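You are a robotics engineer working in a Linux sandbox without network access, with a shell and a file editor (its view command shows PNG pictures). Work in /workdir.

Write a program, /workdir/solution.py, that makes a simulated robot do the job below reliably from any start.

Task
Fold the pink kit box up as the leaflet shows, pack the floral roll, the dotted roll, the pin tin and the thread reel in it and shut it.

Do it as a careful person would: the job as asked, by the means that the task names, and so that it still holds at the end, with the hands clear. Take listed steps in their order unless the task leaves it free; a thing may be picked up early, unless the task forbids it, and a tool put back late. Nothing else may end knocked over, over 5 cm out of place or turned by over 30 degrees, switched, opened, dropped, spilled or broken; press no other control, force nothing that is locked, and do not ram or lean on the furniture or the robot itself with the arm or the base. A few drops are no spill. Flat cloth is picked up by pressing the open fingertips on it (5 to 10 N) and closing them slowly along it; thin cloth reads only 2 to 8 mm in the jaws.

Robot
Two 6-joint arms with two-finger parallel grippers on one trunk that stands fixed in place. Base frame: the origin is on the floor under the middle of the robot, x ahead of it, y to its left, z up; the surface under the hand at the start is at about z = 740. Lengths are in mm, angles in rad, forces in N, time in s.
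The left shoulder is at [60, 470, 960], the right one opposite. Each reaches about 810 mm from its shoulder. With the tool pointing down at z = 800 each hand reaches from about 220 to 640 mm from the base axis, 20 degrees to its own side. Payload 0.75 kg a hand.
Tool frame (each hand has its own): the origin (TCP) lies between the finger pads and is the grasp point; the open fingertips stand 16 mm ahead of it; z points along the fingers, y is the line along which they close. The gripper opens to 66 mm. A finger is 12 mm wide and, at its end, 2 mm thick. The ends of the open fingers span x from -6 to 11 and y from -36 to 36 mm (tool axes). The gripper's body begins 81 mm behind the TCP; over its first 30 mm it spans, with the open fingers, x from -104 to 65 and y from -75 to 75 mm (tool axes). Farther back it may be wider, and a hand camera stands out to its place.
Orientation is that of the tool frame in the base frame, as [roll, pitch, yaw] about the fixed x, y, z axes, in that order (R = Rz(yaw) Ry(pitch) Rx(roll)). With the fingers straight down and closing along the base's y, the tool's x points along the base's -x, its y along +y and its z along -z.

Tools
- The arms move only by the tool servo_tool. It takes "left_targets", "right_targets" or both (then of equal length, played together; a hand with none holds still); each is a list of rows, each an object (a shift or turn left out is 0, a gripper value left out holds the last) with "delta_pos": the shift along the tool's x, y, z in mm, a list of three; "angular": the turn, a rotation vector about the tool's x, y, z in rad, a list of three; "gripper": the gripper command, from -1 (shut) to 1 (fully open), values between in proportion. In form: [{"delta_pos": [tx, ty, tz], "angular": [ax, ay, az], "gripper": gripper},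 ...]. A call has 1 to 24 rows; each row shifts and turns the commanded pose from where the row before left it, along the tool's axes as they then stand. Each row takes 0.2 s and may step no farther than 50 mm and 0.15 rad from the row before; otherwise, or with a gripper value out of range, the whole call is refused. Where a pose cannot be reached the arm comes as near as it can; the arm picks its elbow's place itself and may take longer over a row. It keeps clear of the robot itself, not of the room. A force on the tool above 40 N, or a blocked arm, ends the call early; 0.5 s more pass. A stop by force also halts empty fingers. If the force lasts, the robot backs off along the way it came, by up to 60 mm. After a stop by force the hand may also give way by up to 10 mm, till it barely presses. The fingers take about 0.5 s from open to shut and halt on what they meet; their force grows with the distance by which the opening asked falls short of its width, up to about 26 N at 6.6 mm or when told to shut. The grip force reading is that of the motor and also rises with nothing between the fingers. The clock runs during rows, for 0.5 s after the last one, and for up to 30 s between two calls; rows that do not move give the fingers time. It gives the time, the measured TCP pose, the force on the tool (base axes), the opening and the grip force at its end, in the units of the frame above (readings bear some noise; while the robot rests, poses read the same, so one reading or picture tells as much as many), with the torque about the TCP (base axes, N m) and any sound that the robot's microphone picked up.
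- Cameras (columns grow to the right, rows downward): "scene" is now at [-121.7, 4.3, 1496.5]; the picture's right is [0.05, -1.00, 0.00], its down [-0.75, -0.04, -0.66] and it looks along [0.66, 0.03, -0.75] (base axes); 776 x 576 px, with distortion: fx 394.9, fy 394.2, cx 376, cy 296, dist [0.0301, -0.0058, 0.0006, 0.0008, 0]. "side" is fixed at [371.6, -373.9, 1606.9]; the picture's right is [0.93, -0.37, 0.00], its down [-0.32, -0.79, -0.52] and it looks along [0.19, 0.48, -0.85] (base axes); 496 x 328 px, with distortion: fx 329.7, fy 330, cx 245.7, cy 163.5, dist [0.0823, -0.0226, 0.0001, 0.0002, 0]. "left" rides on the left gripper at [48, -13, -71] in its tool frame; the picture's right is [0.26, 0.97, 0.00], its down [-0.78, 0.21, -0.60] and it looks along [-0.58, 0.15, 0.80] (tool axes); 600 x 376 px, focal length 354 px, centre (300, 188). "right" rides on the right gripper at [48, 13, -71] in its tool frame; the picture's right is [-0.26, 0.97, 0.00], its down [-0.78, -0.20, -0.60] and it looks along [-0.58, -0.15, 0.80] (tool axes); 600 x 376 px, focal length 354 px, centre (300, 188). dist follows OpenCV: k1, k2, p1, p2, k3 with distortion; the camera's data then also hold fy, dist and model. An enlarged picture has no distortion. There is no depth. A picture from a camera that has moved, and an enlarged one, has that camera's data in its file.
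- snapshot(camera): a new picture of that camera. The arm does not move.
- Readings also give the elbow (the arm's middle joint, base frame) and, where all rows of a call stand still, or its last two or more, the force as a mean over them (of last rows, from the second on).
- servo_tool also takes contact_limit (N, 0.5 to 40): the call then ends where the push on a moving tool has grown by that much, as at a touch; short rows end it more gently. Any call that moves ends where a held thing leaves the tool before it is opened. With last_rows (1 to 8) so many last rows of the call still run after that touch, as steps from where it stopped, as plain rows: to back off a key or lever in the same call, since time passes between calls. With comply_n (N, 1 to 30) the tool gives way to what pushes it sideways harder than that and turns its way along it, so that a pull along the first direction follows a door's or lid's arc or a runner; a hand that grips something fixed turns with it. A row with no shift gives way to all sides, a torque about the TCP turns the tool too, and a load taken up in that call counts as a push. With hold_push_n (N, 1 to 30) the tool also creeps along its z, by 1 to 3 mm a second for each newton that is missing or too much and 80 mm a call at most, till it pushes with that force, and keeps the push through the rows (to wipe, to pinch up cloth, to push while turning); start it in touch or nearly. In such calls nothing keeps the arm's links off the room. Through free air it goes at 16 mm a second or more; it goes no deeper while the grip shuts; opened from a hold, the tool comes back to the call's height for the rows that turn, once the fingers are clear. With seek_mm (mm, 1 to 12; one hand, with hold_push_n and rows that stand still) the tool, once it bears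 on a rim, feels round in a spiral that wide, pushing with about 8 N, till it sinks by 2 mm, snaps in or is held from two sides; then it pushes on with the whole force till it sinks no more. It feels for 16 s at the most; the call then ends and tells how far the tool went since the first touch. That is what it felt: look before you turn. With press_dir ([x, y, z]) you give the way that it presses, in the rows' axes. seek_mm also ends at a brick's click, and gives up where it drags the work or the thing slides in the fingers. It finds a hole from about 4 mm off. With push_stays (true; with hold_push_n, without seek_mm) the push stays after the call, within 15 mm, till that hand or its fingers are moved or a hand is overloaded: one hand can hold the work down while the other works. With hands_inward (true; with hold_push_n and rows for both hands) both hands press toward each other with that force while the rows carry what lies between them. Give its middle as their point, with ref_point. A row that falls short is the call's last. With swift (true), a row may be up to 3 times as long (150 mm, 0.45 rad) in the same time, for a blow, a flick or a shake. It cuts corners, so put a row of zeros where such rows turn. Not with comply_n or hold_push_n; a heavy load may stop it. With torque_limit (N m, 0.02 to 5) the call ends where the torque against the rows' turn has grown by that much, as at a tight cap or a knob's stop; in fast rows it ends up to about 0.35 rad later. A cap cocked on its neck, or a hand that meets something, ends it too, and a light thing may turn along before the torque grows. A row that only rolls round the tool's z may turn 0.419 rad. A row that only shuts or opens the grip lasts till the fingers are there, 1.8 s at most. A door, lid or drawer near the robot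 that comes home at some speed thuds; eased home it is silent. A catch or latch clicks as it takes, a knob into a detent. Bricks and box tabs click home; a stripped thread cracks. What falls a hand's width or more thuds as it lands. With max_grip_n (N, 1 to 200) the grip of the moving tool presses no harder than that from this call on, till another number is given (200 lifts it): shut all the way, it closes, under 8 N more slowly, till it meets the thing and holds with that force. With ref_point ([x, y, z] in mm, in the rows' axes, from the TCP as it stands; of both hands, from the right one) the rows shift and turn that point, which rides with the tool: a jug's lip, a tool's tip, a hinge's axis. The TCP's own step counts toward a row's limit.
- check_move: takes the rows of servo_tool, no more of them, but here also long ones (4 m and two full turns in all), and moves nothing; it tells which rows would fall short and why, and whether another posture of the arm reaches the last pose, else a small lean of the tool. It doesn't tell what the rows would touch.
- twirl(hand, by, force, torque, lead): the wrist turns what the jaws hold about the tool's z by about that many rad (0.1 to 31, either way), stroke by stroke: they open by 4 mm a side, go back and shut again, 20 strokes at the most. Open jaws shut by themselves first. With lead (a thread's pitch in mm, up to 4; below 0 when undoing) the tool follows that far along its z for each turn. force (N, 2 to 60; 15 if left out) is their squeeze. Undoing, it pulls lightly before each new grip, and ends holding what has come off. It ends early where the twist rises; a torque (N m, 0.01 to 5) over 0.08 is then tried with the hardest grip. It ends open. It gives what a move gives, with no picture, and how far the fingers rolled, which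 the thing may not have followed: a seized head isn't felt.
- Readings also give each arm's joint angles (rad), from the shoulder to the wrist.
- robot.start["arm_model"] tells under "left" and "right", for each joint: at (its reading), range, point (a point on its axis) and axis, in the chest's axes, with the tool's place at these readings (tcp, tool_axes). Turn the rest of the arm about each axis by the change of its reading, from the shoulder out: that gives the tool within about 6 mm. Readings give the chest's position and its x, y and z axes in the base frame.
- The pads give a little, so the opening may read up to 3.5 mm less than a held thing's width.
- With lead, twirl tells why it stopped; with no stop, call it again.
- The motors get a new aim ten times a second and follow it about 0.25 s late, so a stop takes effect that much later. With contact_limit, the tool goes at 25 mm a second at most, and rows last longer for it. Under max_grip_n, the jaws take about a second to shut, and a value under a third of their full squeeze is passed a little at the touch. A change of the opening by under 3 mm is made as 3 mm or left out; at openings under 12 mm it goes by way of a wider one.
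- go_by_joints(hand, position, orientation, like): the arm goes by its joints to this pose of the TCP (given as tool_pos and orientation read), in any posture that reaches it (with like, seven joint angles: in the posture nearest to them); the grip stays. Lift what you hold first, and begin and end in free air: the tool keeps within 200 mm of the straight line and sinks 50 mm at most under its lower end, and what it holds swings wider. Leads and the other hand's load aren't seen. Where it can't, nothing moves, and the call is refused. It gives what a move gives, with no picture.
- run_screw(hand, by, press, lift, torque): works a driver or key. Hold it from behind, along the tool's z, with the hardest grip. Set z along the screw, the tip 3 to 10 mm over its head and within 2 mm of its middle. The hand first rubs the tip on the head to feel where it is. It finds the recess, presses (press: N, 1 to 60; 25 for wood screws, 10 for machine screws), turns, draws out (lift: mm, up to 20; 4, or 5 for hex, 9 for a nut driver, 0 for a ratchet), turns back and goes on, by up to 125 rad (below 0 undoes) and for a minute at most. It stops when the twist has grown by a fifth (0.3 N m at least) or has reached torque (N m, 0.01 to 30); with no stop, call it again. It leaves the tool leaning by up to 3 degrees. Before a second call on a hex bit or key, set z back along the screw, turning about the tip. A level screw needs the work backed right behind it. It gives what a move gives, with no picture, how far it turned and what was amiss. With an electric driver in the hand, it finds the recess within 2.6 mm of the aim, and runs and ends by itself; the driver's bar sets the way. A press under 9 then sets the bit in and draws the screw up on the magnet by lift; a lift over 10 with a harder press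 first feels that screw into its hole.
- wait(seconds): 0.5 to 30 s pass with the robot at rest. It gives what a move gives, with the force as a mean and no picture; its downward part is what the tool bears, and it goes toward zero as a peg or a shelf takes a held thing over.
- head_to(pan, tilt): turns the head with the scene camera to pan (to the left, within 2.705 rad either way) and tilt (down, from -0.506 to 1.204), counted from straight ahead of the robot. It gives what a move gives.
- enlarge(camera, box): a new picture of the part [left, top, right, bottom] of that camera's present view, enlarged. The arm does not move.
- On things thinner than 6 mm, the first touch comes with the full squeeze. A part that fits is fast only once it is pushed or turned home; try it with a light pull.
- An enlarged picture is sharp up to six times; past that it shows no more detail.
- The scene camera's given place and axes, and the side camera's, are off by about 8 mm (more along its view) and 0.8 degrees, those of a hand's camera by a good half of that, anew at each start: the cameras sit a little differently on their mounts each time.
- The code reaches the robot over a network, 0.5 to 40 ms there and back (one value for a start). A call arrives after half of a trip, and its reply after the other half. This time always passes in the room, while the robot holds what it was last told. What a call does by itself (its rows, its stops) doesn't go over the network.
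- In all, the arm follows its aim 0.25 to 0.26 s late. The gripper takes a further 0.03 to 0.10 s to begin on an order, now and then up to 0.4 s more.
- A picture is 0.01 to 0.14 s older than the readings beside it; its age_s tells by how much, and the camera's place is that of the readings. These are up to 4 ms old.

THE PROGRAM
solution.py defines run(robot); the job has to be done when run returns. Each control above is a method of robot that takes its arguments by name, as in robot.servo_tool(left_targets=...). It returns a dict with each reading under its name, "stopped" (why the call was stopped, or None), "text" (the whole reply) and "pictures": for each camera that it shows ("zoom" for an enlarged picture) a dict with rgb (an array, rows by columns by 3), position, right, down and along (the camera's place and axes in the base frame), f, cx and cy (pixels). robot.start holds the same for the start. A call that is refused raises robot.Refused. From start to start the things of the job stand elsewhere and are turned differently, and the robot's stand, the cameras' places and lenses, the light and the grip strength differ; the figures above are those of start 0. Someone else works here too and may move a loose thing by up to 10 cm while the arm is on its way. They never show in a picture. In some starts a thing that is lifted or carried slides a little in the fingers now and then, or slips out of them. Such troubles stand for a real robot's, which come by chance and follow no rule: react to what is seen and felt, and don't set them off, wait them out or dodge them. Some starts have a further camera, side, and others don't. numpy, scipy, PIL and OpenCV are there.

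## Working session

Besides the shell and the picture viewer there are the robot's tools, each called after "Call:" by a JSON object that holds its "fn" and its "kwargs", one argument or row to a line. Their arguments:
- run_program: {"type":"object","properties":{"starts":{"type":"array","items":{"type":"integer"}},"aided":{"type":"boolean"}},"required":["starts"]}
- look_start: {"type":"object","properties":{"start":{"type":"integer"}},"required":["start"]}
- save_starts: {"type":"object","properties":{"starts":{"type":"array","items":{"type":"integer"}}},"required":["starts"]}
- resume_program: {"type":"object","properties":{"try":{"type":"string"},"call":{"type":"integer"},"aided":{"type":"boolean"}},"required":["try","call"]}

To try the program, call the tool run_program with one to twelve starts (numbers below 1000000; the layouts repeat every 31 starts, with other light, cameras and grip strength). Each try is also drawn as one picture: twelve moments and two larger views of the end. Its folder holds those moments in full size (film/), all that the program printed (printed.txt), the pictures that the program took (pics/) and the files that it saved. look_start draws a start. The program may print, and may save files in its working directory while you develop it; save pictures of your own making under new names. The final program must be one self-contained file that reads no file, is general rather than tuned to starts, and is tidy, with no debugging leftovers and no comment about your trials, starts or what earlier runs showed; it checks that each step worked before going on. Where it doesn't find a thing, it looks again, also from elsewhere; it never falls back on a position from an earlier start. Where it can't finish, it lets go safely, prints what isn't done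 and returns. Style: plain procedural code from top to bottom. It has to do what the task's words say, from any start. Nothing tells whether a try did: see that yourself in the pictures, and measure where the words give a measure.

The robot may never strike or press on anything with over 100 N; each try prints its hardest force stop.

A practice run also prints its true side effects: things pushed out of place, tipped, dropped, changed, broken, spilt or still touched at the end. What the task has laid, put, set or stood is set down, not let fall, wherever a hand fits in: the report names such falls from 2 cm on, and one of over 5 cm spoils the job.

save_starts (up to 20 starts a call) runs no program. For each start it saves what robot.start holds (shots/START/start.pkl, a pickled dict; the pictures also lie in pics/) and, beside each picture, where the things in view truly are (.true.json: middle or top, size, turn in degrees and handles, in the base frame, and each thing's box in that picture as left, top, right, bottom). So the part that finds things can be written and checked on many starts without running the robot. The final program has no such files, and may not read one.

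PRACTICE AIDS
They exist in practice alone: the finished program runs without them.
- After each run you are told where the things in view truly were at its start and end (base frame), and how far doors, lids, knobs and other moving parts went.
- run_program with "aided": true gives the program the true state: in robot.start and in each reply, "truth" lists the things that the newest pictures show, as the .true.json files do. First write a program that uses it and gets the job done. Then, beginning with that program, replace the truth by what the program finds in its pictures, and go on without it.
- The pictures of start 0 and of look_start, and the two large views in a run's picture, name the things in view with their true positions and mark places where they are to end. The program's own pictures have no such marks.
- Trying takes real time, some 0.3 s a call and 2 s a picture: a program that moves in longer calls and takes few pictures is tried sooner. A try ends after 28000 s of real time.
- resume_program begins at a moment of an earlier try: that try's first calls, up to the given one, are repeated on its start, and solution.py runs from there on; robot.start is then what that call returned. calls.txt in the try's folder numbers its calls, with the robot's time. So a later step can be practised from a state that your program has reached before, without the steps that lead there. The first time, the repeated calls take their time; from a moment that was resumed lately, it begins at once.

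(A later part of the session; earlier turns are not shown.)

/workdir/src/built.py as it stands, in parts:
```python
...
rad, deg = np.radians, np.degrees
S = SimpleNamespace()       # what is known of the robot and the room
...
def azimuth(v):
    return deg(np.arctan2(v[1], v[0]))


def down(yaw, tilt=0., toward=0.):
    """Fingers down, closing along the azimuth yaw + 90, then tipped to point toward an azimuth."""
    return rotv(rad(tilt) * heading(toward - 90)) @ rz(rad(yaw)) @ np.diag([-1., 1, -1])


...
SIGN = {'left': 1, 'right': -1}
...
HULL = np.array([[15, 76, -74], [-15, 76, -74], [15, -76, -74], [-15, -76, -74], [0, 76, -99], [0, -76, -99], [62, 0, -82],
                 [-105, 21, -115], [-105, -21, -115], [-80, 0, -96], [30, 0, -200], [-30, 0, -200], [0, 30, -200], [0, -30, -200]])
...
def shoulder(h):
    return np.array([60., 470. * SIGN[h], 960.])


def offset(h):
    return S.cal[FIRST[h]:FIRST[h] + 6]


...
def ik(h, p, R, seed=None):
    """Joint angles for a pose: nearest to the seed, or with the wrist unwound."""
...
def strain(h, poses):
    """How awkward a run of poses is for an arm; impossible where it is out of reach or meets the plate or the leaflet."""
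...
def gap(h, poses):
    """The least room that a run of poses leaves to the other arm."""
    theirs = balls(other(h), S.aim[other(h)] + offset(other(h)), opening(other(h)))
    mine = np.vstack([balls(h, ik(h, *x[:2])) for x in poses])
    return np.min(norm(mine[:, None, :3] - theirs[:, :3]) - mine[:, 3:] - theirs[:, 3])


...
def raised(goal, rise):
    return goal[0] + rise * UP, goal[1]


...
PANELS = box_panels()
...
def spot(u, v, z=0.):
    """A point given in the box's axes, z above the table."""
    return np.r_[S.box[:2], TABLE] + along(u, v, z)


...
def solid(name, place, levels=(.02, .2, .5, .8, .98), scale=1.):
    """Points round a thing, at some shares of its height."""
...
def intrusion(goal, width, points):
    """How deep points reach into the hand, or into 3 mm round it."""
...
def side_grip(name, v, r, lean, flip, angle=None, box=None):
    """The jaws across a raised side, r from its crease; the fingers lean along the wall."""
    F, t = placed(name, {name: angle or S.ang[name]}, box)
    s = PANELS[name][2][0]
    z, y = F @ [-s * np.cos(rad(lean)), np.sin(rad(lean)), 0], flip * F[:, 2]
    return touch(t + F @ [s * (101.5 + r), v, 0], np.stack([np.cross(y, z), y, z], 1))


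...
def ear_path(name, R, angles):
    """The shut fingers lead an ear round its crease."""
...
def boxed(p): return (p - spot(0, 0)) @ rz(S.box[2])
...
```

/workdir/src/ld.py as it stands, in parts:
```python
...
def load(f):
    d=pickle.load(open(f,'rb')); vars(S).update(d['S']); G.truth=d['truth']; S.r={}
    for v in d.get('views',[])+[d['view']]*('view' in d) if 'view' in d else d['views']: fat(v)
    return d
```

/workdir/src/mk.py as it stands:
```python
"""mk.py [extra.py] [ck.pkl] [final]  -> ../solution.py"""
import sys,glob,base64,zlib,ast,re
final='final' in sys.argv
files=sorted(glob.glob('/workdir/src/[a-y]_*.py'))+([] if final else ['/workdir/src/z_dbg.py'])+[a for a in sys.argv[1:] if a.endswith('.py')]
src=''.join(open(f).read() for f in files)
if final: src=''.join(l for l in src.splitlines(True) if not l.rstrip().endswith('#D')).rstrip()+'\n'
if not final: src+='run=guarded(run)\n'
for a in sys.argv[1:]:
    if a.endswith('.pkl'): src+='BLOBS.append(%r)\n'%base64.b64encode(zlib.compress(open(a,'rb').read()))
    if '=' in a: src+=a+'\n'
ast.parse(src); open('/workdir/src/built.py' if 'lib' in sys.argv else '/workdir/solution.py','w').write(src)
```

```bash
cd /workdir; cat lg.sh; ls runs | tail -12; d=$(ls -d runs/*074*16*); echo $d; grep -n "" $d/log.txt | sed -n '/side2 done/,$p' | grep -v shares | cut -c1-220 | head -80
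```

```text
#!/bin/sh
# lg.sh RUN START FROM_PATTERN [N]
grep -v -e shares -e ' lift |' -e bears -e 'TEXT.*stopped in' /workdir/runs/$1_start$2/log.txt | sed -n "/$3/,\$p" | head -${4:-60} | sed -E '/peek/ s/(Lbe|Rbe|Lfe|Rfe|Lside|Rside)=(8[4-9]|9[0-5]) ?//g' | cut -c1-190
070_start28
071_start28
072_start28
073_start28
074_start0
074_start16
074_start19
074_start2
074_start23
074_start27
074_start7
074_start8
runs/074_start16
77:== side2 done: call 114, clock 213, real 400 | Lside=82 Rside=84
78:   found floral roll [503.9  49.6 170. ] score 0.42 (+12 +4 +0 z754 tilt 0)
79:   found dotted roll [451.  -91.4  92. ] score 0.97 (+8 +3 +0 z754 tilt 0)
80:   found pin tin [303.9 -79.3  -2. ] score 0.89 (+8 +3 -2 z750 tilt 0)
81:   found thread reel [344.5  -3.4 158. ] score 0.69 (+9 +3 +69 z757 tilt 0)
82:shift thread reel right cost 1.5 az 60 lean (0, 0) to [ 310. -160.   90.]
83:   found thread reel [341.6  -4.  174. ] score 0.79 (+7 +2 +85 z757 tilt 0)
84:   grip 30.7
85:   let go at 30.7 [ 0.5 -1.2 -0.2]
86:   found floral roll [503.9  49.6 170. ] score 0.43 (+12 +4 +0 z754 tilt 0)
87:   found dotted roll [451.2 -91.1  92. ] score 0.97 (+8 +3 +0 z754 tilt 0)
88:   found pin tin [303.9 -80.3  -2. ] score 0.89 (+8 +2 -2 z750 tilt 0)
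89:   found thread reel [ 311.5 -160.   155. ] score 0.65 (+8 +1 +35 z757 tilt 0)
90:shift dotted roll right cost 2.4 az 92 lean (0, 0) to [ 490. -200.   90.]
91:   found dotted roll [450.5 -92.4  92. ] score 0.89 (+7 +2 +0 z754 tilt 0)
92:   grip 35.3
93:   let go at 35.3 [-0.9 -4.1 -0.6]
94:   found floral roll [503.9  49.6 170. ] score 0.43 (+12 +4 +0 z754 tilt 0)
95:   found dotted roll [ 489.9 -203.4   91. ] score 0.98 (+7 +2 +2 z754 tilt 0)
96:   found pin tin [304.  -79.8  -1. ] score 0.89 (+8 +2 -1 z750 tilt 0)
97:   found thread reel [ 311.5 -160.   155. ] score 0.63 (+8 +1 +35 z757 tilt 0)
98:shift pin tin right cost 6.3 az -1 lean (10, -7) to [ 310. -240.   90.]
99:   found pin tin [302.8 -80.7  -2. ] score 0.74 (+7 +1 -2 z750 tilt 0)
100:   grip 40.6
101:   let go at 40.6 [-0.8 -0.5 -0.4]
102:   found floral roll [503.9  49.6 170. ] score 0.43 (+12 +4 +0 z754 tilt 0)
103:   found dotted roll [ 489.9 -203.4   91. ] score 0.98 (+7 +2 +2 z754 tilt 0)
104:   found pin tin [ 311.2 -241.    90. ] score 0.85 (+7 +1 -1 z750 tilt 0)
105:   found thread reel [ 311.5 -160.   155. ] score 0.65 (+8 +1 +35 z757 tilt 0)
106:shift floral roll left cost 13.3 az 350 lean (25, 0) to [490.  20. -90.]
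107:   found floral roll [499.8  48.3 170. ] score 0.66 (+8 +2 +0 z754 tilt 0)
108:   grip 35.3
109:   let go at 35.3 [ 0.5 -0.9  1.5]
110:   found floral roll [489.8  18.8  90. ] score 0.42 (+10 +2 +0 z754 tilt 0)
111:   found dotted roll [ 489.9 -203.4   91. ] score 0.98 (+7 +2 +2 z754 tilt 0)
112:   found pin tin [ 311.2 -240.9   90. ] score 0.84 (+7 +1 -1 z750 tilt 0)
113:   found thread reel [ 311.5 -160.   150. ] score 0.63 (+8 +1 +30 z757 tilt 0)
114:shift floral roll right cost 6.8 az 90 lean (35, 0) to [ 410. -260.   90.]
115:   found floral roll [487.9  19.1  91. ] score 0.66 (+8 +2 +1 z754 tilt 0)
116:   grip 35.3
117:   let go at 35.3 [ 2.7 -2.3  1. ]
118:   found floral roll [ 417.2 -261.6   88. ] score 0.47 (+9 +2 -1 z754 tilt 0)
119:   found dotted roll [ 490.3 -203.1   91. ] score 0.97 (+7 +2 +2 z754 tilt 0)
120:   found pin tin [ 312.2 -240.3   90. ] score 0.85 (+8 +2 -1 z750 tilt 0)
121:   found thread reel [ 311.5 -160.   155. ] score 0.65 (+8 +1 +35 z757 tilt 0)
122:   found floral roll [ 417.2 -261.6   88. ] score 0.46 (+9 +2 -1 z754 tilt 0)
123:   found dotted roll [ 489.9 -203.4   91. ] score 0.97 (+7 +2 +2 z754 tilt 0)
124:   found pin tin [ 311.2 -240.7   90. ] score 0.85 (+7 +1 -1 z750 tilt 0)
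125:   found thread reel [ 311.5 -160.   155. ] score 0.65 (+8 +1 +35 z757 tilt 0)
126:slide cost 1.5 left side 0 0 1 13 [413.3 172.5   0.4] [400.  60.   0.]
127:   card 1.9 [-0.6  0.4 -1.4]
129:  c175 t343 box 398 59 0.4 (+7 +2 +0) Lside=81(81) Rside=84(84)
130:== fold_sides done: call 176, clock 348, real 611 | Lside=81 Rside=84
132:  c180 t356 box 397 59 0.4 (+6 +2 +0)
134:  c183 t361 box 398 59 0.5 (+7 +2 +0)
136:  c186 t365 box 399 60 0.5 (+8 +3 +0)
138:  c189 t371 box 398 60 0.5 (+7 +3 +1)
139:clamp left side cost 1.0 48 1
140:  TEXT c193 stops so far: 1, the hardest at 54 N
141:  TEXT c193 stopped in row 2 (right hand): the force on the tool passed its limit at 54 N (the readings are from after the stop); the commanded pose is now the measured one
142:STOP stopped in row 2 (right hand): the force on the tool passed its limit at 54 N (the readings are from after the stop); the commanded pose is now the measured one
143:  TEXT c194 stops so far: 1, the hardest at 54 N
144:FAILED fold_ear stopped in row 2 (right hand): the force on the tool passed its limit at 54 N (the readings are from after the stop); the commanded pose is now the measured one
146:  c200 t390 box 401 59 0.2 (+8 +2 +0) Lside=79 Lbe=-0(0)
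147:clamp left side cost 0.9 48 1
148:  TEXT c203 stopped in row 2 (right hand): the force on the tool passed its limit at 51 N (the readings are from after the stop); the commanded pose is now the measured one
149:STOP stopped in row 2 (right hand): the force on the tool passed its limit at 51 N (the readings are from after the stop); the commanded pose is now the measured one
150:FAILED fold_ear stopped in row 2 (right hand): the force on the tool passed its limit at 51 N (the readings are from after the stop); the commanded pose is now the measured one
152:  c210 t408 box 403 60 0.6 (+8 +3 +1) Lside=78 Lbe=-0(0)
153:clamp left side cost 0.9 48 1
154:STOP stopped in row 3 (right hand): the force on the tool passed its limit at 46 N (the readings are from after the stop); the commanded pose is now the measured one
155:FAILED fold_ear stopped in row 3 (right hand): the force on the tool passed its limit at 46 N (the readings are from after the stop); the commanded pose is now the measured one
157:  c220 t427 box 401 61 1.3 (+8 +2 +0) Lside=77 Lbe=0(0)
158:clamp left side cost 0.8 48 1
159:STOP stopped in row 3 (right hand): the force on the tool passed its limit at 41 N (the readings are from after the stop); the commanded pose is now the measured one
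160:FAILED fold_ear stopped in row 3 (right hand): the force on the tool passed its limit at 41 N (the readings are from after the stop); the commanded pose is now the measured one
162:  c230 t445 box 400 63 2.3 (+8 +2 +0) Lside=75 Lbe=-0(0)
```

```bash
cd /workdir; sed -n '190,196p' runs/074_start16/calls.txt | cut -c1-700; ls runs/074_start16 runs/074_start16/film | head -80 | tr '\n' ' '; for s in 0 2 7 19 23 27; do grep -A1 "clamp left side" runs/074_start$s/log.txt | head -2| tr '\n' ' '; grep -B1 "fold_sides done" runs/074_start$s/log.txt | head -1; done
```

```text
190 374.4 s servo_tool
191 378.5 s servo_tool
192 380.1 s servo_tool
193 380.9 s servo_tool
194 381.7 s go_by_joints
195 382.4 s go_by_joints
196 383.7 s servo_tool
runs/074_start16: calls.txt ck_fold_sides.pkl ck_side1.pkl ck_side2.pkl ck_survey.pkl film film.png log.txt look001_7.pkl look002_10.pkl look003_13.pkl look004_16.pkl look005_20.pkl look006_23.pkl look007_26.pkl look008_32.pkl look009_35.pkl look010_39.pkl look011_42.pkl look012_56.pkl look013_69.pkl look014_80.pkl look015_93.pkl look016_103.pkl look017_114.pkl look018_175.pkl look019_180.pkl look020_183.pkl look021_186.pkl look022_189.pkl look023_200.pkl look024_210.pkl look025_220.pkl look026_230.pkl overview_6.pkl pics printed.txt solution.py things_115.pkl things_126.pkl things_136.pkl things_146.pkl things_156.pkl things_166.pkl things_167.pkl  runs/074_start16/film: 00_0s.png 01_23s.png 02_43s.png 03_72s.png 04_95s.png 05_120s.png 06_152s.png 07_191s.png 08_246s.png 09_312s.png 10_371s.png 11_445s.png clamp left side cost 0.8 48 1    card 2.0 [0.9 0.4 0.6]   c175 t342 box 405 58 0.3 (+2 +1 +0) Lside=76(77) Rside=82(83)
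clamp left side cost 0.9 48 1    card 1.9 [-0.7  1.1  0.3]   c188 t360 box 399 60 -0.1 (-4 +0 -0) Lside=80(80) Rside=82(83)
clamp left side cost 1.1 48 1    card 1.8 [0.6 0.6 0.1]   c195 t380 box 408 61 0.3 (+0 -2 +0) Lside=81(82) Rside=83(83)
clamp left side cost 1.0 48 1    card 2.0 [3.7 4.8 8.2]   c181 t347 box 398 61 0.8 (-1 +1 +1) Lside=80(82) Rside=79(80)
clamp left side cost 1.0 48 1    card 1.7 [1.8 6.2 9.5]   c159 t299 box 398 61 0.5 (+6 -1 -0) Lside=81(81) Rside=82(83)
clamp left side cost 1.1 48 1    card 1.8 [4.3 4.4 8.1]   c167 t317 box 403 60 -0.2 (-1 +0 +1) Lside=82(82) Rside=83(84)
```

```bash
cd /workdir/src; python3 mk.py lib; cat ld.py; cat > /tmp/a.py <<'E'
import sys; sys.path.insert(0,'/workdir/src')
from built import *
import built
d=pickle.load(open('/workdir/runs/074_start16/ck_fold_sides.pkl','rb')); vars(S).update(d)
print(S.box,S.things,S.near,S.right)
for lean in (30,36,42,48):
  for flip in (1,-1):
    g=side_grip('left side',-55,20,lean,flip)
    pts=boxed(g[0]+HULL@g[1].T)
    print(lean,flip,'strain %.2f'%strain('right',[side_grip('left side',-55,r,lean,flip) for r in (20,62)]), 'low',pts[np.argsort(pts[:,2])[:3]].round().tolist(), 'intr',intrusion(g,36,np.vstack([solid(x,S.things[x],[.6,.98],sc) for x in S.things for sc in (1,.5)])))
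E
python3 /tmp/a.py; cd ..; for s in 0 2 7 19 23 27; do python3 - <<E
import pickle,numpy as np
d=pickle.load(open('runs/074_start$s/ck_fold_sides.pkl','rb')); print($s,{k[:6]:v.round().tolist() for k,v in d['things'].items()})
E
done
```

```text
from built import *
import glob,sys,built
def fat(v):
    for k in ('red','blue','light','flush','pink'): setattr(v,k,getattr(v,k).astype('f4'))
    return v
def load(f):
    d=pickle.load(open(f,'rb')); vars(S).update(d['S']); G.truth=d['truth']; S.r={}
    for v in d.get('views',[])+[d['view']]*('view' in d) if 'view' in d else d['views']: fat(v)
    return d
[398.1  59.3   0. ] {'floral roll': array([ 417.2, -261.6,   88. ]), 'dotted roll': array([ 489.9, -203.4,   91. ]), 'pin tin': array([ 311.2, -240.7,   90. ]), 'thread reel': array([ 311.5, -160. ,  155. ])} 249.0 -342.0
30 1 strain 2.43 low [[-114.0, -182.0, 76.0], [-135.0, -214.0, 77.0], [-191.0, -115.0, 77.0]] intr 0
30 -1 strain 1.46 low [[-114.0, -156.0, 76.0], [-192.0, -111.0, 79.0], [-194.0, -85.0, 94.0]] intr 0
36 1 strain 2.02 low [[-133.0, -219.0, 60.0], [-112.0, -188.0, 63.0], [-91.0, -219.0, 67.0]] intr 0
36 -1 strain 2.44 low [[-112.0, -161.0, 65.0], [-191.0, -118.0, 73.0], [-193.0, -94.0, 91.0]] intr 0
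42 1 strain 1.10 low [[-130.0, -223.0, 43.0], [-109.0, -191.0, 49.0], [-88.0, -223.0, 50.0]] intr 0
42 -1 strain 2.61 low [[-110.0, -165.0, 54.0], [-189.0, -125.0, 66.0], [-193.0, -102.0, 86.0]] intr 0
48 1 strain 0.50 low [[-127.0, -224.0, 25.0], [-85.0, -224.0, 32.0], [-107.0, -193.0, 35.0]] intr 11.343564949551098
48 -1 strain 2.80 low [[-108.0, -168.0, 42.0], [-188.0, -130.0, 59.0], [-192.0, -110.0, 81.0]] intr 0
0 {'floral': [492.0, -282.0, 88.0], 'dotted': [601.0, -191.0, 45.0], 'pin ti': [410.0, -240.0, 90.0], 'thread': [494.0, -164.0, 155.0]}
2 {'floral': [578.0, -205.0, 86.0], 'dotted': [492.0, -204.0, 92.0], 'pin ti': [396.0, -243.0, 90.0], 'thread': [312.0, -203.0, 174.0]}
7 {'floral': [375.0, -261.0, 88.0], 'dotted': [535.0, -267.0, 92.0], 'pin ti': [453.0, -246.0, 90.0], 'thread': [492.0, -164.0, 161.0]}
19 {'floral': [490.0, -200.0, 86.0], 'dotted': [410.0, -258.0, 92.0], 'pin ti': [295.0, -167.0, 5.0], 'thread': [288.0, -235.0, 158.0]}
23 {'floral': [293.0, -281.0, 85.0], 'dotted': [449.0, -250.0, 164.0], 'pin ti': [285.0, -170.0, 170.0], 'thread': [354.0, -220.0, 150.0]}
27 {'floral': [408.0, -304.0, 92.0], 'dotted': [489.0, -202.0, 88.0], 'pin ti': [306.0, -155.0, 8.0], 'thread': [350.0, -221.0, 162.0]}
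```

```bash
cd /workdir; for s in 0 2 7 19 23 27; do echo $s; sed -n '/fold_sides done/,/fold_ears done/p' runs/074_start$s/log.txt | grep -E -A1 "^clamp" | grep -v '^--' | cut -c1-70 | paste - - ; done; ./lg.sh 074 27 'fold_sides done' 60 | grep -v TEXT | cut -c1-150
```

```text
0
clamp left side cost 0.8 48 1	   card 2.0 [0.9 0.4 0.6]
clamp right side cost 2.7 42 1	   card 2.0 [-1.5  0.3 -1.3]
clamp right side cost 1.8 -32 -1	   card 2.0 [-0.8 -0.6 -1.7]
clamp left side cost 10.0 -25 1	   card 2.0 [ 0.  -1.1  0.7]
2
clamp left side cost 0.9 48 1	   card 1.9 [-0.7  1.1  0.3]
clamp right side cost 2.4 42 1	   card 1.9 [-2.6 -1.5 -4.5]
clamp right side cost 1.7 -25 -1	   card 1.9 [-1.3  0.  -3.4]
clamp left side cost 1.8 -25 1	   card 1.9 [ 0.9  0.  -0.8]
7
clamp left side cost 1.1 48 1	   card 1.8 [0.6 0.6 0.1]
clamp right side cost 3.1 42 1	   card 1.8 [ 0.5 -0.5 -1.1]
clamp right side cost 1.7 -25 -1	   card 1.8 [-0.7 -0.8 -1.3]
clamp left side cost 1.6 -25 1	   card 1.8 [ 1.2 -2.1  1.1]
19
clamp left side cost 1.0 48 1	   card 2.0 [3.7 4.8 8.2]
clamp right side cost 3.2 48 1	   card 2.0 [ 0.5 -0.2 -2.6]
clamp right side cost 2.4 -32 -1	   card 2.0 [-2.7  1.8 -8.4]
clamp left side cost 1.8 -25 1	   card 2.0 [3.1 1.7 0.7]
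23
clamp left side cost 1.0 48 1	   card 1.7 [1.8 6.2 9.5]
clamp right side cost 2.8 42 1	   card 1.7 [-3.2  0.6 -3.4]
clamp right side cost 1.4 -25 -1	   card 1.7 [-3.4 -0.9 -3.6]
clamp left side cost 1.7 -25 1	   card 1.7 [ 1.  -1.3 -0.1]
27
clamp left side cost 1.1 48 1	   card 1.8 [4.3 4.4 8.1]
clamp left side cost 1.0 48 1	   card 1.8 [4.3 5.5 9.6]
clamp left side cost 0.9 48 1	   card 1.8 [ 3.   5.9 10.7]
clamp right side cost 10.0 42 -1	   card 1.8 [-0.4 -0.5 -1. ]
clamp right side cost 1.2 -25 -1	   card 1.8 [-2.3  0.7 -2.8]
clamp left side cost 10.0 -25 1	   card 1.8 [ 0.3 -1.3  0.2]
== fold_sides done: call 168, clock 323, real 594 | Lside=82 Rside=83
  c172 t330 box 402 60 -0.3 (-2 -0 +1) Rfe=-0(-6!)
  c175 t335 box 402 60 -0.2 (-2 +0 +1) Rfe=-0(-6!)
  c178 t339 box 404 61 -0.1 (-0 +1 +1)
  c181 t345 box 403 61 -0.1 (-1 +1 +1) Rfe=-0(-6!)
clamp left side cost 1.1 48 1
   card 1.8 [4.3 4.4 8.1]
ear left back ear goal 139 cost 0.1 lean 0
STOP stopped in row 5 (right hand): the force on the tool passed its limit at 45 N (the readings are from after the stop); the commanded pose is now t
FAILED fold_ear stopped in row 5 (right hand): the force on the tool passed its limit at 45 N (the readings are from after the stop); the commanded po
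  c194 t368 box 405 63 0.4 (-1 +0 +0) Lside=80 Lbe=0(0)
clamp left side cost 1.0 48 1
   card 1.8 [4.3 5.5 9.6]
ear left back ear goal 139 cost 0.1 lean 0
     peek c202 Lbe=144 Lside=78
  c206 t400 box 409 64 0.2 (+0 -0 +0) Lbe=62(86!)
ear left back ear goal 149 cost 0.1 lean 0
STOP stopped in row 4 (right hand): the force on the tool passed its limit at 44 N (the readings are from after the stop); the commanded pose is now t
FAILED fold_ear stopped in row 4 (right hand): the force on the tool passed its limit at 44 N (the readings are from after the stop); the commanded po
  c214 t414 box 409 65 0.6 (-0 +0 +1) Lside=78 Lbe=62(86!)
clamp left side cost 0.9 48 1
   card 1.8 [ 3.   5.9 10.7]
ear left back ear goal 139 cost 0.1 lean 0
     peek c222 Lbe=135 Lside=75
  c226 t444 box 408 69 1.9 (-0 +0 +1) Lbe=86(86)
clamp right side cost 10.0 42 -1
   card 1.8 [-0.4 -0.5 -1. ]
ear right back ear goal 143 cost 0.3 lean 20
     peek c235 Rbe=147 Rfe=-7 
  c239 t478 box 407 69 1.7 (-1 +1 +1) Rfe=-0(-7!) Rbe=87(87)
clamp right side cost 1.2 -25 -1
   card 1.8 [-2.3  0.7 -2.8]
ear right front ear goal 133 cost 5.0 lean 30
     peek c249 Rfe=141 Rside=82
  c253 t515 box 406 69 1.8 (+0 +1 +1) Rfe=83(84)
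clamp left side cost 10.0 -25 1
   card 1.8 [ 0.3 -1.3  0.2]
ear left front ear goal 133 cost 3.7 lean 30
     peek c262 Lfe=142 Lside=73 
  c266 t548 box 407 69 1.9 (-0 -0 +1) Lfe=84(84)
== fold_ears done: call 267, clock 551, real 1089 | Lside=73 Lfe=84 Lbe=87 Rside=82 Rfe=84 Rbe=87
stroke wall top from 0 goal 32 cost 3.2 at 2
   grazing -2.1
   bite 58.6 | t-1.7 w55.2 g10 l5 z27 I(2.3 -0.0) foot 0.7
   top 53.9 | t16.6 w44.2 g0 l10 z25 I(2.3 -0.4) foot 0.7
     peek c277 Lside=74 Rside=82
  c280 t573 box 406 69 1.8 (+0 +0 +1) top=4(0!)
stroke wall top from 4 goal 32 cost 2.7 at 1
   bite 58.5 | t-1.7 w55.4 g10 l5 z29 I(2.6 -0.1) foot 0.8
   top 54.2 | t16.4 w44.6 g0 l10 z23 I(0.6 -0.5) foot 0.8
     peek c288 Lside=74 Rside=82
  c291 t589 box 408 72 1.5 (-0 +1 +1) top=6(0!)
stroke wall top from 6 goal 32 cost 3.2 at 2
   bite 58.4 | t-1.6 w57.3 g5 l7 z27 I(1.1 -0.0) foot 0.7
   top 56.1 | t16.4 w47.1 g0 l8 z24 I(1.2 -0.3) foot 0.7
     peek c299 Lside=74 Rside=82
  c302 t603 box 407 72 1.5 (+0 +1 +0) top=8(0!) inner=-4(-0!)
stroke wall top from 8 goal 32 cost 3.5 at 1
```

```bash
cd /workdir; ./lg.sh 074 27 'fold_ears done' 200 | grep -v TEXT | sed '/fold_front done/q' | cut -c1-130 | tail -n +19 | grep -v -e rocked -e eased -e pinched| head -70; for s in 0 2 7 19 23; do echo $s; sed -n '/fold_ears done/,/fold_front done/p' runs/074_start$s/log.txt | grep -E -e "^stroke" -e grazing -e bite -e ' lift \|' -e ' top [0-9]' -e 'box.* top=' | head -12 | cut -c1-110; done
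```

```text
   bite 58.4 | t-1.4 w58.2 g9 l9 z28 I(0.2 -0.2) foot 1.1
   top 56.8 | t16.4 w47.6 g0 l8 z24 I(0.3 -0.9) foot 1.1
     peek c310 Lside=74 Rside=82
  c313 t618 box 407 71 1.4 (+0 +0 +0) top=10(0!) inner=-6(-0!)
stroke wall top from 10 goal 32 cost 3.7 at 2
   bite 58.4 | t-1.7 w58.0 g6 l5 z24 I(0.6 0.3) foot 0.7
   top 56.5 | t16.3 w47.6 g0 l7 z22 I(0.6 -0.3) foot 0.7
     peek c321 Lside=74 Rside=82
  c324 t632 box 407 72 1.4 (-0 +1 +0) top=11(0!) inner=-7(-0!)
stroke wall top from 11 goal 32 cost 4.0 at 1
   bite 58.4 | t-1.2 w56.8 g6 l10 z28 I(1.7 -0.1) foot 1.0
   top 55.5 | t16.9 w48.8 g0 l3 z25 I(1.1 -0.9) foot 1.0
     peek c332 Lside=74 Rside=82
  c335 t647 box 407 73 1.3 (-0 +1 +0) top=12(0!) inner=-8(-0!)
stroke wall top from 12 goal 32 cost 4.3 at 2
   bite 58.3 | t-1.5 w57.5 g5 l10 z25 I(1.3 0.0) foot 0.9
   top 56.0 | t17.0 w50.1 g0 l11 z26 I(1.2 -0.3) foot 0.9
     peek c343 Lside=74 Rside=82
  c346 t661 box 407 74 1.2 (-0 +1 +0) top=12(0!) inner=-8(-0!)
stroke wall top from 12 goal 32 cost 4.5 at 0
   bite 58.3 | t-1.4 w58.9 g8 l4 z25 I(-0.1 0.2) foot 0.8
   top 57.1 | t20.1 w51.3 g0 l7 z25 I(0.2 -0.5) foot 0.8
     peek c354 inner=1 Lside=74 Rside=82 top=2
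  c357 t679 box 407 74 1.1 (-0 +1 +0) top=13(1!) inner=-9(1!)
stroke wall top from 13 goal 32 cost 4.7 at 1
   bite 58.3 | t-1.2 w58.0 g9 l7 z28 I(1.0 -0.2) foot 0.8
   top 56.3 | t20.6 w56.1 g8 l8 z28 I(1.1 -0.6) foot 0.8
     peek c366 inner=15 Lside=74 Rside=82 top=16
  c369 t705 box 406 73 1.0 (+0 +0 +1) top=14(3!) inner=-10(-1!)
stroke wall top from 14 goal 32 cost 4.8 at 2
   bite 58.3 | t-1.3 w57.5 g4 l6 z26 I(1.5 -0.1) foot 0.8
   top 55.9 | t20.6 w55.7 g9 l9 z28 I(1.6 -0.5) foot 0.8
     peek c377 inner=12 Lside=74 Rside=82 top=17
  c380 t726 box 406 73 1.0 (+0 +1 +1) top=16(4!) inner=-10(-1!)
stroke wall top from 16 goal 32 cost 5.0 at 0
   bite 58.3 | t-1.0 w58.4 g8 l4 z27 I(1.3 -0.0) foot 1.0
   top 56.3 | t20.9 w56.6 g9 l10 z30 I(1.2 -0.6) foot 1.0
     peek c389 inner=13 Lside=74 Rside=82 top=18
  c392 t752 box 406 73 0.9 (-0 +1 +1) top=16(6!) inner=-10(-1!)
     peek c400 front=89 inner=1 Lside=74 Rside=82 top=8
  c404 t787 box 406 73 0.9 (+0 +1 +1) front=47(50) top=14(8!) inner=-2(1!)
== raised12 done: call 404, clock 787, real 1553 | front=47 top=14 inner=-2 flap=1 Lside=73 Lfe=84 Lbe=86 Rside=81 Rfe=84 Rbe=87
clamp right side cost 1.9 -28 1
   card 1.8 [-2.2  0.2 -1.6]
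   rolled w25.3 g1 F [0.6 0.8 4.2] off [ 2.1 -2.5 -1.5] tip [-36.  -67.6  17.4]
     peek c414 front=89 inner=88 top=70
     peek c417 front=90 inner=112 top=68
  c422 t820 box 403 73 0.5 (+0 +1 +0) Lfe=84(90!) Rfe=84(90!)
   pressed w0.0 g26 F [ 1.2  1.8 31.7] off [-0.4 -0.9  3.4] tip [ 79.6 -72.   52.4]
     peek c425 front=90 inner=110 top=70
     peek c427 front=90 inner=109 top=71
     peek c429 front=90 inner=108 top=72
     peek c431 front=90 inner=103 top=78
  HEARD click, click
     peek c433 front=90 inner=98 top=82
   done w0.0 g26 F [ 5.8 -2.4 30.8] off [-0.6  0.2  0.4] tip [ 79.4 -70.8  49.4]
     peek c436 front=90 inner=85 top=94
  c443 t842 box 405 71 0.5 (-0 +0 +1) front=88(89) top=44(95!) inner=115 Lfe=84(90!)
== fold_front done: call 443, clock 842, real 1686 | front=90 top=85 inner=94 flap=1 Lside=89 Lfe=90 Lbe=86 Rside=92 Rfe=90 Rbe=87
0
stroke wall top from 0 goal 32 cost 2.2 at 2
   grazing -1.9
   bite 58.6 | t-1.7 w56.0 g8 l7 z28 I(2.7 -0.6) foot 1.3
   lift | t16.7 w54.6 g12 l14 z30 I(2.6 -0.8) foot 1.3
   top 54.6 | t27.0 w53.5 g9 l11 z32 I(2.5 -1.0) foot 1.3
  c268 t578 box 402 56 0.4 (+3 +1 +0) top=11(2!) inner=-1(8!) Lfe=78(87!)
  c279 t608 box 402 57 0.4 (+3 +2 +0) front=51(52) top=9(4!) inner=6(10!) Lfe=78(87!)
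  c318 t663 box 399 57 -0.2 (+3 +1 -0) front=88(89) top=76(91!) inner=102(88!) Lfe=78(90!)
2
stroke wall top from 0 goal 32 cost 2.2 at 2
   grazing -2.2
   bite 58.6 | t-1.9 w55.3 g9 l5 z26 I(2.9 -0.1) foot 1.1
   lift | t17.2 w53.9 g12 l14 z28 I(2.6 -0.5) foot 1.1
   top 54.0 | t26.6 w52.9 g9 l13 z29 I(2.4 -0.4) foot 1.1
  c288 t615 box 395 59 -0.0 (-4 +0 -0) top=8(0!) inner=-0(7!)
  c299 t644 box 396 60 -0.0 (-3 -0 -0) front=50(52) top=10(1!) inner=3(10!)
  c334 t695 box 391 62 -0.7 (-4 -0 +0) front=88(89) top=41(94!) inner=115(85!) Lfe=81(90!)
7
stroke wall top from 0 goal 32 cost 2.8 at 2
   grazing -2.1
   bite 58.6 | t-2.3 w54.9 g7 l3 z26 I(1.7 -0.0) foot -0.3
   lift | t16.9 w53.6 g13 l14 z30 I(1.7 -0.2) foot -0.3
   top 53.7 | t26.8 w52.5 g10 l13 z29 I(1.8 -0.6) foot -0.3
  c292 t615 box 409 63 0.4 (+0 -0 +0) top=8(0!) inner=0(8!)
  c303 t645 box 409 63 0.3 (-0 -1 +0) front=50(51) top=10(1!) inner=2(10!)
  c341 t699 box 406 63 0.1 (+0 -1 +0) front=88(89) top=70(93!) inner=106(86!) Lfe=81(90!)
19
stroke wall top from 0 goal 32 cost 2.7 at 2
   grazing -2.3
   bite 58.6 | t-2.3 w56.3 g6 l7 z25 I(1.5 0.0) foot -0.3
   lift | t17.1 w54.9 g13 l13 z27 I(1.8 -0.2) foot -0.3
   top 54.9 | t26.6 w53.7 g9 l10 z27 I(1.7 -0.3) foot -0.3
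  c273 t578 box 410 57 -0.2 (-0 +1 +1) top=13(2!) inner=-1(8!) Rfe=86(90!)
  c284 t607 box 409 58 -0.3 (-1 +2 +1) front=51(52) top=10(4!) inner=3(10!) Rfe=86(90!)
  c305 t643 box 404 61 -0.6 (-1 +2 +0) top=66(70!) inner=114(110!) Rfe=86(90!)
  c322 t662 box 405 59 -0.5 (-0 +1 +0) front=88(89) top=73(91!) inner=94(88!)
23
stroke wall top from 0 goal 32 cost 2.0 at 2
   grazing -2.0
   bite 58.6 | t-2.2 w56.4 g9 l3 z25 I(0.7 0.1) foot 1.3
   lift | t16.6 w55.1 g13 l11 z27 I(0.4 -0.3) foot 1.3
   top 55.2 | t22.9 w54.3 g11 l13 z30 I(0.6 -0.1) foot 1.3
  c248 t512 box 393 60 1.4 (+6 -1 -1) top=11(2!) inner=-2(4!)
  c259 t542 box 394 61 1.3 (+6 -0 +0) front=49(50) top=10(4!) inner=1(6!)
  c294 t593 box 391 63 0.4 (+6 -0 -1) front=88(89) top=73(92!) inner=102(87!) Lfe=84(90!)
```

```bash
cd /workdir/src; cat dry.py dd.sh; grep -h '^room' ../runs/07[0-4]*/log.txt ../runs/06*/log.txt | sort -u | head -40; head -c 2500 /tmp/d.txt
```

```text
"""kinematic dry run over layouts"""
import built as B, sys, json, glob, pickle, time
from built import *
ROOM={0:(306,-420),7:(306,-420),8:(245,-290),21:(245,-290)}
class Refused(Exception): pass
W={'left':66.,'right':66.}; held={}; T=SimpleNamespace(t=0,rows=0)
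def P(*a): print(*a)
def q7(h,q):
    s=-SIGN[h]; q=q*[s,1,1,s,1,s]; return [q[0],q[1],0,q[2],q[3],q[4],q[5]]
def call(name,**a):
    G.calls+=1; T.t+=.55
    if name=='wait': T.t+=a['seconds']
    if name=='servo_tool':
        for h in HANDS:
            for r in a.get(h+'_targets',[]):
                assert norm(np.array(r['delta_pos']))<=50 and norm(np.array(r['angular']))<=.15
                if 'gripper' in r: W[h]=(r['gripper']+1)*33
        T.t+=.2*max(len(a.get(h+'_targets',[])) for h in HANDS)
        st=[f.name for f in traceback.extract_stack()]
        for h in HANDS:
            if W[h]<1 and h+'_targets' in a:
                if 'grip_card' in st: W[h]=1.8
                if 'take' in st: W[h]=THINGS[held['n']][0]-1
        if 'lock_front' in st: S.clicks+=1
    S.r={'text':'','clock':T.t,'stopped':None,**{h+'_opening':W[h] for h in HANDS},**{h+'_gripper_force':8 for h in HANDS},**{h+'_force':[0,0,0] for h in HANDS}}
    return S.r
import traceback
def audit(paths):
    st=[f.name for f in traceback.extract_stack() if 'built' in f.filename and f.name not in('play','attempt')]
    for h,path in paths.items():
        q=S.aim[h]; worst=0; jump=0; lim=9
        for x in path:
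            q1=ik(h,x[0],x[1],q); jump=max(jump,abs(q1-q).max()); q=q1
            lim=min(lim,(q-LIMITS[:,0]).min(),(LIMITS[:,1]-q).min()); worst=max(worst,norm(fk(h,q)[0]-x[0]))
        c=strain(h,path); g=gap(h,path) if len(paths)==1 else 99
        if c>=10 or g<12 or lim<.03 or worst>1 or jump>.65: P('   !!',h,'/'.join(st[-3:]),'strain %.2f gap %.0f lim %.2f err %.0f jump %.2f'%(c,g,lim,worst,jump))
def look(moved=None,hands=(),reaches=None):
    T.t+=2
    for k in moved or {}:
        a=S.ang[k]; st=[f.name for f in traceback.extract_stack()]
        if 'raise_panel' in st: S.ang[k]=31 if a<20 else 52 if a<45 else 103 if 'wing' in k else 81
        elif 'fold_ear' in st and 'ear' in k: S.ang[k]=89
        elif k=='wall top' and a==0: S.ang[k]=6
        elif k=='front wall' and a==0: S.ang[k]=53
        elif k=='back wall' and a==0: S.ang[k]=23
    return [None,None]
def take(h,name,az,lean): held['n']=name; take0(h,name,az,lean)
take0=B.take
def run1(s):
    d=pickle.load(open(f'../shots/{s}/start.pkl','rb')); th={}
    for f in glob.glob(f'../shots/{s}/pics/*.true.json'):
        for t in json.load(open(f))['things']: th[t['name']]=t
    rb=SimpleNamespace(start=d,Refused=Refused); B.joints=joints0; B.take_over=lambda *a:None; begin(rb)
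    for h in HANDS: S.aim[h]=S.cmd[h]=joints0(h); S.way[h],S.wrench[h],S.trim[h]=np.zeros(6),NO_FORCE,np.zeros(3)
    B.joints=lambda h:S.aim[h]; T.t=75; G.calls=35
    c=d['pictures']['scene']; S.scene=SimpleNamespace(camera='scene',p=np.array(c['position']),R=axes_of(c))
    b=th['pink kit box']; S.box=np.r_[b['centre'][:2],rad(b['yaw'])]
    S.near,S.right=ROOM.get(s,(245,-380)); S.leaflet=(680 if s not in(0,4,7,9,26) else 800,0,420)
    true={k:np.r_[th[k]['centre'][:2],th[k]['yaw']+90] for k in THINGS}
    B.find_things=lambda names:S.things.update({k:S.things.get(k,true[k]) for k in names})
    B.find_in=lambda v,n:S.things[n]
    P('=====',s,S.box[:2],deg(S.box[2])); t0=time.time()
    B.park()
    try:
        for w,_ in STEPS[1:STOP]: w()
        P('   done calls',G.calls,'t %.0f'%T.t,'cpu %.0f'%(time.time()-t0))
    except (Unfinished,Stopped) as e: P('   GAVE UP',e)
joints0=B.joints
V=[a for a in sys.argv[1:] if a.startswith('v:')]; KEYS=V[0][2:].split(',') if V else []
STOP=int(([a[2:] for a in sys.argv[1:] if a.startswith('s:')]+[9])[0])
def dbg(*a):
    if any(str(a[0]).strip().startswith(k) for k in KEYS+['FAILED']): print('  ',*a)
B.call=call; B.audit=audit; B.look=look; B.take=take; B.debug=dbg
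for n in('checkpoint','peek','show','note','keep','read_box','compare'): setattr(B,n,lambda *a:None)
B.scene_view=B.hand_view=lambda *a:None
for s in sys.argv[1:]:
    if s.isdigit(): run1(int(s))
cd /workdir/src; python3 mk.py lib; (python3 dry.py $(seq 0 15) "$@" > /tmp/d1.txt 2>&1 &  python3 dry.py $(seq 16 30) "$@" > /tmp/d2.txt 2>&1; wait); cat /tmp/d1.txt /tmp/d2.txt | cut -c1-150 > /tmp/d.txt
room 243.0 -345.0 (np.float64(745.0), np.float64(87.0), np.float64(567.0))
room 243.0 -351.0 (np.float64(646.0), np.float64(-15.0), np.float64(405.0))
room 243.0 -450.0 (np.float64(688.0), np.float64(-66.0), np.float64(405.0))
room 249.0 -342.0 (np.float64(706.0), np.float64(141.0), np.float64(624.0))
room 249.0 -450.0 (np.float64(688.0), np.float64(-66.0), np.float64(405.0))
room 252.0 -294.0 (np.float64(667.0), np.float64(138.0), np.float64(612.0))
room 252.0 -396.0 (np.float64(745.0), np.float64(15.0), np.float64(486.0))
room 252.0 -444.0 (np.float64(682.0), np.float64(-54.0), np.float64(411.0))
room 252.0 -447.0 (np.float64(673.0), np.float64(-15.0), np.float64(453.0))
room 306.0 -348.0 (np.float64(814.0), np.float64(-12.0), np.float64(456.0))
room 306.0 -444.0 (np.float64(829.0), np.float64(-111.0), np.float64(351.0))
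room 306.0 -447.0 (np.float64(829.0), np.float64(-111.0), np.float64(348.0))
===== 0 [550. 267.] 4.0
   effort 2.2580697091081428 12.82527680191701
   shift pin tin right cost 2.1 az -17 lean (0, 0) to [ 410. -220.   90.]
   shift thread reel right cost 2.2 az 30 lean (5, 0) to [ 490. -160.   90.]
   shift floral roll right cost 4.4 az 35 lean (30, 0) to [ 490. -280.   90.]
   slide cost 1.6 left side 0 0 1 9 [479.  248.5   0. ] [408. 230.   0.]
   slide cost 1.4 left side 0 0 1 10 [408.  135.6   0. ] [408.  60.   0.]
   shift floral roll right cost 6.8 az 90 lean (35, 0) to [465.  64.  90.]
   shift dotted roll right cost 1.9 az 45 lean (15, 0) to [351.  64.  90.]
   shift pin tin right cost 3.5 az 90 lean (20, 0) to [408.  45.  90.]
   shift thread reel right cost 4.5 az 30 lean (30, 0) to [408. 102.  90.]
   done calls 318 t 935 cpu 7
===== 1 [367. 251.] -10.0
   effort 2.2711429108569354 2.8348134674884027
   shift dotted roll right cost 1.6 az 374 lean (0, 0) to [ 370. -240.   90.]
   shift thread reel right cost 1.6 az 60 lean (0, 0) to [ 450. -160.   90.]
   shift floral roll right cost 2.8 az 17 lean (0, 0) to [ 470. -260.   90.]
   slide cost 2.3 left side 45 0 1 11 [373.5 155.5  -0.1] [380.  60.   0.]
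   shift floral roll right cost 4.9 az 90 lean (30, 0) to [437.  64.  90.]
   shift dotted roll right cost 2.6 az 90 lean (10, 0) to [323.  64.  90.]
   shift pin tin right cost 3.6 az 144 lean (15, 0) to [380.  45.  90.]
   shift thread reel right cost 3.6 az 30 lean (25, 0) to [380. 102.  90.]
   done calls 313 t 922 cpu 7
===== 2 [394. 224.] -71.0
   effort 1.5382263182766691 2.2100093144628397
   shift thread reel right cost 1.6 az 60 lean (0, 0) to [ 310. -200.   90.]
   shift dotted roll right cost 1.7 az 367 lean (0, 0) to [ 470. -180.   90.]
   shift floral roll right cost 5.3 az 24 lean (25, 0) to [ 390. -240.   90.]
   shift pin tin right cost 6.9 az 174 lean (30, 0) to [ 310. -280.   90.]
   slide cost 3.5 left side 0 0 1 18 [386.6 137.2  -0.6] [380.  60.   0.]
   shift floral roll right cost 5.0 az 90 lean (30, 0) to [437.  64.  90.]
   shift dotted roll right cost 2.5 az 90 lean (15, 0) to [323.  64.  90.]
   shift pin tin right cost 3.2 az 90 lean (15, 0) to [380.  45.  90.]
   shift thread reel right cost 4.6 az 0 lean (30, 0) to [380. 102.  90.]
   done calls 320 t 941 cpu 8
===== 3 [360. 323.] 35.0
   effort 1.0078724889151407 1.8938678790083419
   shift thread reel right cost 1.6 az 60 lean (0, 0) to [ 310. -200.   90.]
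   shift dotted roll right cost 2.4 az 329 lean (0, 0) to [ 450. -180.   90.]
   shift p
```

```bash
cat > /tmp/a.py <<'E'
import sys; sys.path.insert(0,'/workdir/src')
from built import *
import built
d=pickle.load(open('/workdir/runs/074_start16/ck_fold_sides.pkl','rb')); vars(S).update(d)
S.r={'right_opening':2,'left_opening':0}
for box in ([400,60,0],[408,68,0.03]):
 S.box=np.array(box,float)
 for name in ('left back ear','right back ear'):
  side=PANELS[name][0]; h='left'
  for v in (-55,):
   for lean in (24,30,36,42,48):
    for flip in (1,-1):
     g=side_grip(side,v,20,lean,flip)
     st=strain('right',[side_grip(side,v,r,lean,flip) for r in (20,62)])
     if st>=10: continue
     q=ik('right',*g[:2]); S.aim['right']=q-offset('right')
     az=azimuth(spot(*PANELS[name][1])-shoulder(h))
     def cost(R):
        path = ear_path(name, R, np.linspace(-28, 142, 6))
        return strain(h, path + [raised(path[3], 70)]) + 3 * (1 + R[2, 2]) + max(0, 60 - gap(h, path)) / 10
     R = min((down(az + yaw, l, az + sway) for yaw in (0, 30, -30, 60, -60, 90, -90) for l, sway in ((0, 0), (10, 0), (20, 0), (30, 0), (20, 30 * -SIGN[h]), (30, 30 * -SIGN[h]))), key=cost)
     print(name[:5],lean,flip,'strain %.2f q4 %.2f'%(st,q[4]),'low %.0f'%boxed(g[0]+HULL@g[1].T)[:,2].min(),'ear cost %.1f lean %.0f gap %.0f'%(cost(R),deg(np.arccos(-R[2,2])),gap(h,ear_path(name,R,np.linspace(-28,142,6)))))
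E
python3 /tmp/a.py
```

```text
left  24 1 strain 2.54 q4 0.34 low 83 ear cost 1.0 lean 30 gap 69
left  24 -1 strain 0.65 q4 0.35 low 85 ear cost 1.0 lean 30 gap 62
left  30 1 strain 2.45 q4 0.22 low 76 ear cost 0.7 lean 20 gap 58
left  30 -1 strain 1.42 q4 0.23 low 76 ear cost 1.0 lean 30 gap 77
left  36 1 strain 2.07 q4 0.19 low 60 ear cost 0.2 lean 10 gap 62
left  36 -1 strain 2.44 q4 0.19 low 65 ear cost 1.0 lean 20 gap 57
left  42 1 strain 1.14 q4 0.29 low 43 ear cost 0.2 lean 10 gap 70
left  42 -1 strain 2.63 q4 0.28 low 54 ear cost 0.5 lean 20 gap 66
left  48 1 strain 0.50 q4 0.43 low 25 ear cost 0.1 lean 0 gap 69
left  48 -1 strain 2.80 q4 0.42 low 42 ear cost 0.3 lean 10 gap 59
right 36 1 strain 2.75 q4 1.01 low 65 ear cost 0.6 lean 30 gap 74
right 36 -1 strain 3.33 q4 1.00 low 62 ear cost 0.3 lean 20 gap 61
right 42 1 strain 2.20 q4 0.93 low 54 ear cost 0.5 lean 20 gap 70
right 42 -1 strain 2.51 q4 0.92 low 44 ear cost 0.3 lean 20 gap 72
right 48 1 strain 1.83 q4 0.89 low 43 ear cost 0.5 lean 20 gap 83
right 48 -1 strain 1.91 q4 0.88 low 27 ear cost 0.1 lean 10 gap 67
left  24 1 strain 2.45 q4 0.37 low 83 ear cost 1.0 lean 30 gap 69
left  24 -1 strain 0.74 q4 0.38 low 85 ear cost 1.0 lean 30 gap 62
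left  30 1 strain 2.19 q4 0.26 low 76 ear cost 0.6 lean 20 gap 58
left  30 -1 strain 1.30 q4 0.27 low 76 ear cost 1.0 lean 30 gap 78
left  36 1 strain 1.84 q4 0.23 low 60 ear cost 0.2 lean 10 gap 61
left  36 -1 strain 2.17 q4 0.23 low 65 ear cost 1.0 lean 30 gap 72
left  42 1 strain 1.08 q4 0.31 low 43 ear cost 0.2 lean 10 gap 69
left  42 -1 strain 2.40 q4 0.30 low 54 ear cost 0.5 lean 20 gap 66
left  48 1 strain 0.60 q4 0.44 low 25 ear cost 0.1 lean 0 gap 68
left  48 -1 strain 2.70 q4 0.43 low 42 ear cost 0.4 lean 10 gap 59
right 48 1 strain 3.10 q4 0.96 low 43 ear cost 0.5 lean 20 gap 84
right 48 -1 strain 3.25 q4 0.95 low 27 ear cost 0.1 lean 10 gap 67
```

```bash
cd /workdir; for s in 0 2 7 8 16 19 23 27; do echo "--$s"; grep -B5 "^STOP" runs/074_start$s/log.txt | grep -v -e TEXT -e shares -e peek | grep -v -e "^clamp" -e "box " -e FAILED | cut -c1-120 | head -22; done 2>&1 | head -90
```

```text
--0
--2
--7
   lift | t16.9 w53.6 g13 l14 z30 I(1.7 -0.2) foot -0.3
   top 53.7 | t26.8 w52.5 g10 l13 z29 I(1.8 -0.6) foot -0.3
STOP stopped in row 2 (right hand): the force on the tool passed its limit at 45 N (the readings are from after the stop
--
== raised2 done: call 303, clock 645, real 1199 | front=50 top=10 inner=2 Lside=78 Lfe=81 Lbe=90 Rside=79 Rfe=81 Rbe=88
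   card 1.8 [-0.5  0.4 -0.5]
STOP stopped in row 14 (right hand): the held thing left the tool; the commanded pose is now the measured one
--8
stroke left side from 25 goal 137 cost 1.2 at 0
   bears 24
   bite 58.2 | t-1.3 w53.5 g4 l2 z30 I(2.6 -0.3) foot 1.1
STOP stopped in row 14 (left hand): the held thing left the tool; the commanded pose is now the measured one
--16
stroke left side from 24 goal 137 cost 0.9 at 0
   bears 30
   bite 58.2 | t-1.6 w55.7 g9 l3 z26 I(0.6 0.0) foot 1.1
STOP stopped in row 14 (left hand): the held thing left the tool; the commanded pose is now the measured one
--
STOP stopped in row 2 (right hand): the force on the tool passed its limit at 54 N (the readings are from after the stop
--
STOP stopped in row 2 (right hand): the force on the tool passed its limit at 51 N (the readings are from after the stop
STOP stopped in row 3 (right hand): the force on the tool passed its limit at 46 N (the readings are from after the stop
STOP stopped in row 3 (right hand): the force on the tool passed its limit at 41 N (the readings are from after the stop
--19
stroke left side from 23 goal 137 cost 1.2 at 0
   bears 25
   bite 58.2 | t-2.5 w57.3 g6 l3 z30 I(-0.8 -0.1) foot 1.0
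STOP stopped in row 18 (left hand): the held thing left the tool; the commanded pose is now the measured one
--
== raised2 done: call 284, clock 607, real 1191 | front=51 top=10 inner=3 Lside=76 Lfe=87 Lbe=93 Rside=78 Rfe=86 Rbe=90
   card 2.0 [ 1.8  1.5 -2.8]
STOP stopped in row 13 (right hand): the held thing left the tool; the commanded pose is now the measured one
--
   lift | t16.8 w46.9 g14 l9 z30 I(1.2 -0.3) foot 0.7
   top 43.1 | t43.3 w41.3 g10 l10 z36 I(1.7 -0.7) foot 0.7
STOP stopped in row 2 (left hand): the force on the tool passed its limit at 46 N (the readings are from after the stop)
--23
   lift | t16.2 w56.4 g12 l10 z26 I(-0.7 -0.2) foot 2.3
   top 52.8 | t43.3 w51.1 g9 l11 z30 I(-1.4 -0.6) foot 2.3
STOP stopped in row 2 (left hand): the force on the tool passed its limit at 45 N (the readings are from after the stop)
--
   bite 58.6 | t-2.2 w56.4 g9 l3 z25 I(0.7 0.1) foot 1.3
   lift | t16.6 w55.1 g13 l11 z27 I(0.4 -0.3) foot 1.3
   top 55.2 | t22.9 w54.3 g11 l13 z30 I(0.6 -0.1) foot 1.3
STOP stopped in row 2 (right hand): the force on the tool passed its limit at 47 N (the readings are from after the stop
--
   bite 51.8 | t-2.4 w51.1 g6 l4 z25 I(-0.8 -0.0) foot 1.2
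   lift | t16.5 w49.2 g11 l10 z30 I(-1.2 -0.6) foot 1.2
   top 45.0 | t43.4 w43.1 g8 l9 z35 I(-1.1 -0.8) foot 1.2
STOP stopped in row 2 (left hand): the force on the tool passed its limit at 49 N (the readings are from after the stop)
--27
   card 1.8 [4.3 4.4 8.1]
ear left back ear goal 139 cost 0.1 lean 0
STOP stopped in row 5 (right hand): the force on the tool passed its limit at 45 N (the readings are from after the stop
--
ear left back ear goal 149 cost 0.1 lean 0
STOP stopped in row 4 (right hand): the force on the tool passed its limit at 44 N (the readings are from after the stop
```

```bash
cd /workdir; grep found runs/074_start8/log.txt | grep floral | cut -c1-100; tail -3 runs/074_start8/log.txt | cut -c1-150; ls runs/074_start8/pics | tail -8; ls runs/074_start8/things*
```

```text
   found floral roll [436.1  96.6 155. ] score 0.38 (+1 +3 -1 z754 tilt 0)
   found floral roll [436.1  96.6 155. ] score 0.38 (+1 +3 -1 z754 tilt 0)
   found floral roll [435.8  96.8 157. ] score 0.39 (+1 +3 +1 z754 tilt 0)
   found floral roll [436.1  97.6 155. ] score 0.40 (+1 +4 -1 z754 tilt 0)
   found floral roll [432.5  95.9 159. ] score 0.66 (-3 +2 +3 z754 tilt 0)
   found floral roll [431.9  44.6  92. ] score 0.44 (+1 +4 +5 z754 tilt 0)
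   found floral roll [429.1  43.   88. ] score 0.66 (-2 +2 +1 z754 tilt 0)
   found floral roll [ 576.2 -202.7   86. ] score 0.34 (+5 +4 -3 z754 tilt 0)
   found floral roll [715.5 810.3  88. ] score 1.00 (+145 +1017 -1 z754 tilt 0)
   found dotted roll [ 487.3 -200.1   89. ] score 0.99 (+1 +2 +0 z754 tilt 0)
   found pin tin [ 346.7 -238.1   91. ] score 0.82 (+1 +1 +1 z750 tilt 0)
   found thread reel [ 308.3 -165.2  160. ] score 0.64 (+0 +1 +56 z757 tilt 0)
221_zoom.json
221_zoom.png
223_zoom.json
223_zoom.png
224_left.json
224_left.png
225_zoom.json
225_zoom.png
runs/074_start8/things_103.pkl
runs/074_start8/things_113.pkl
runs/074_start8/things_123.pkl
runs/074_start8/things_133.pkl
runs/074_start8/things_192.pkl
runs/074_start8/things_82.pkl
runs/074_start8/things_93.pkl
```

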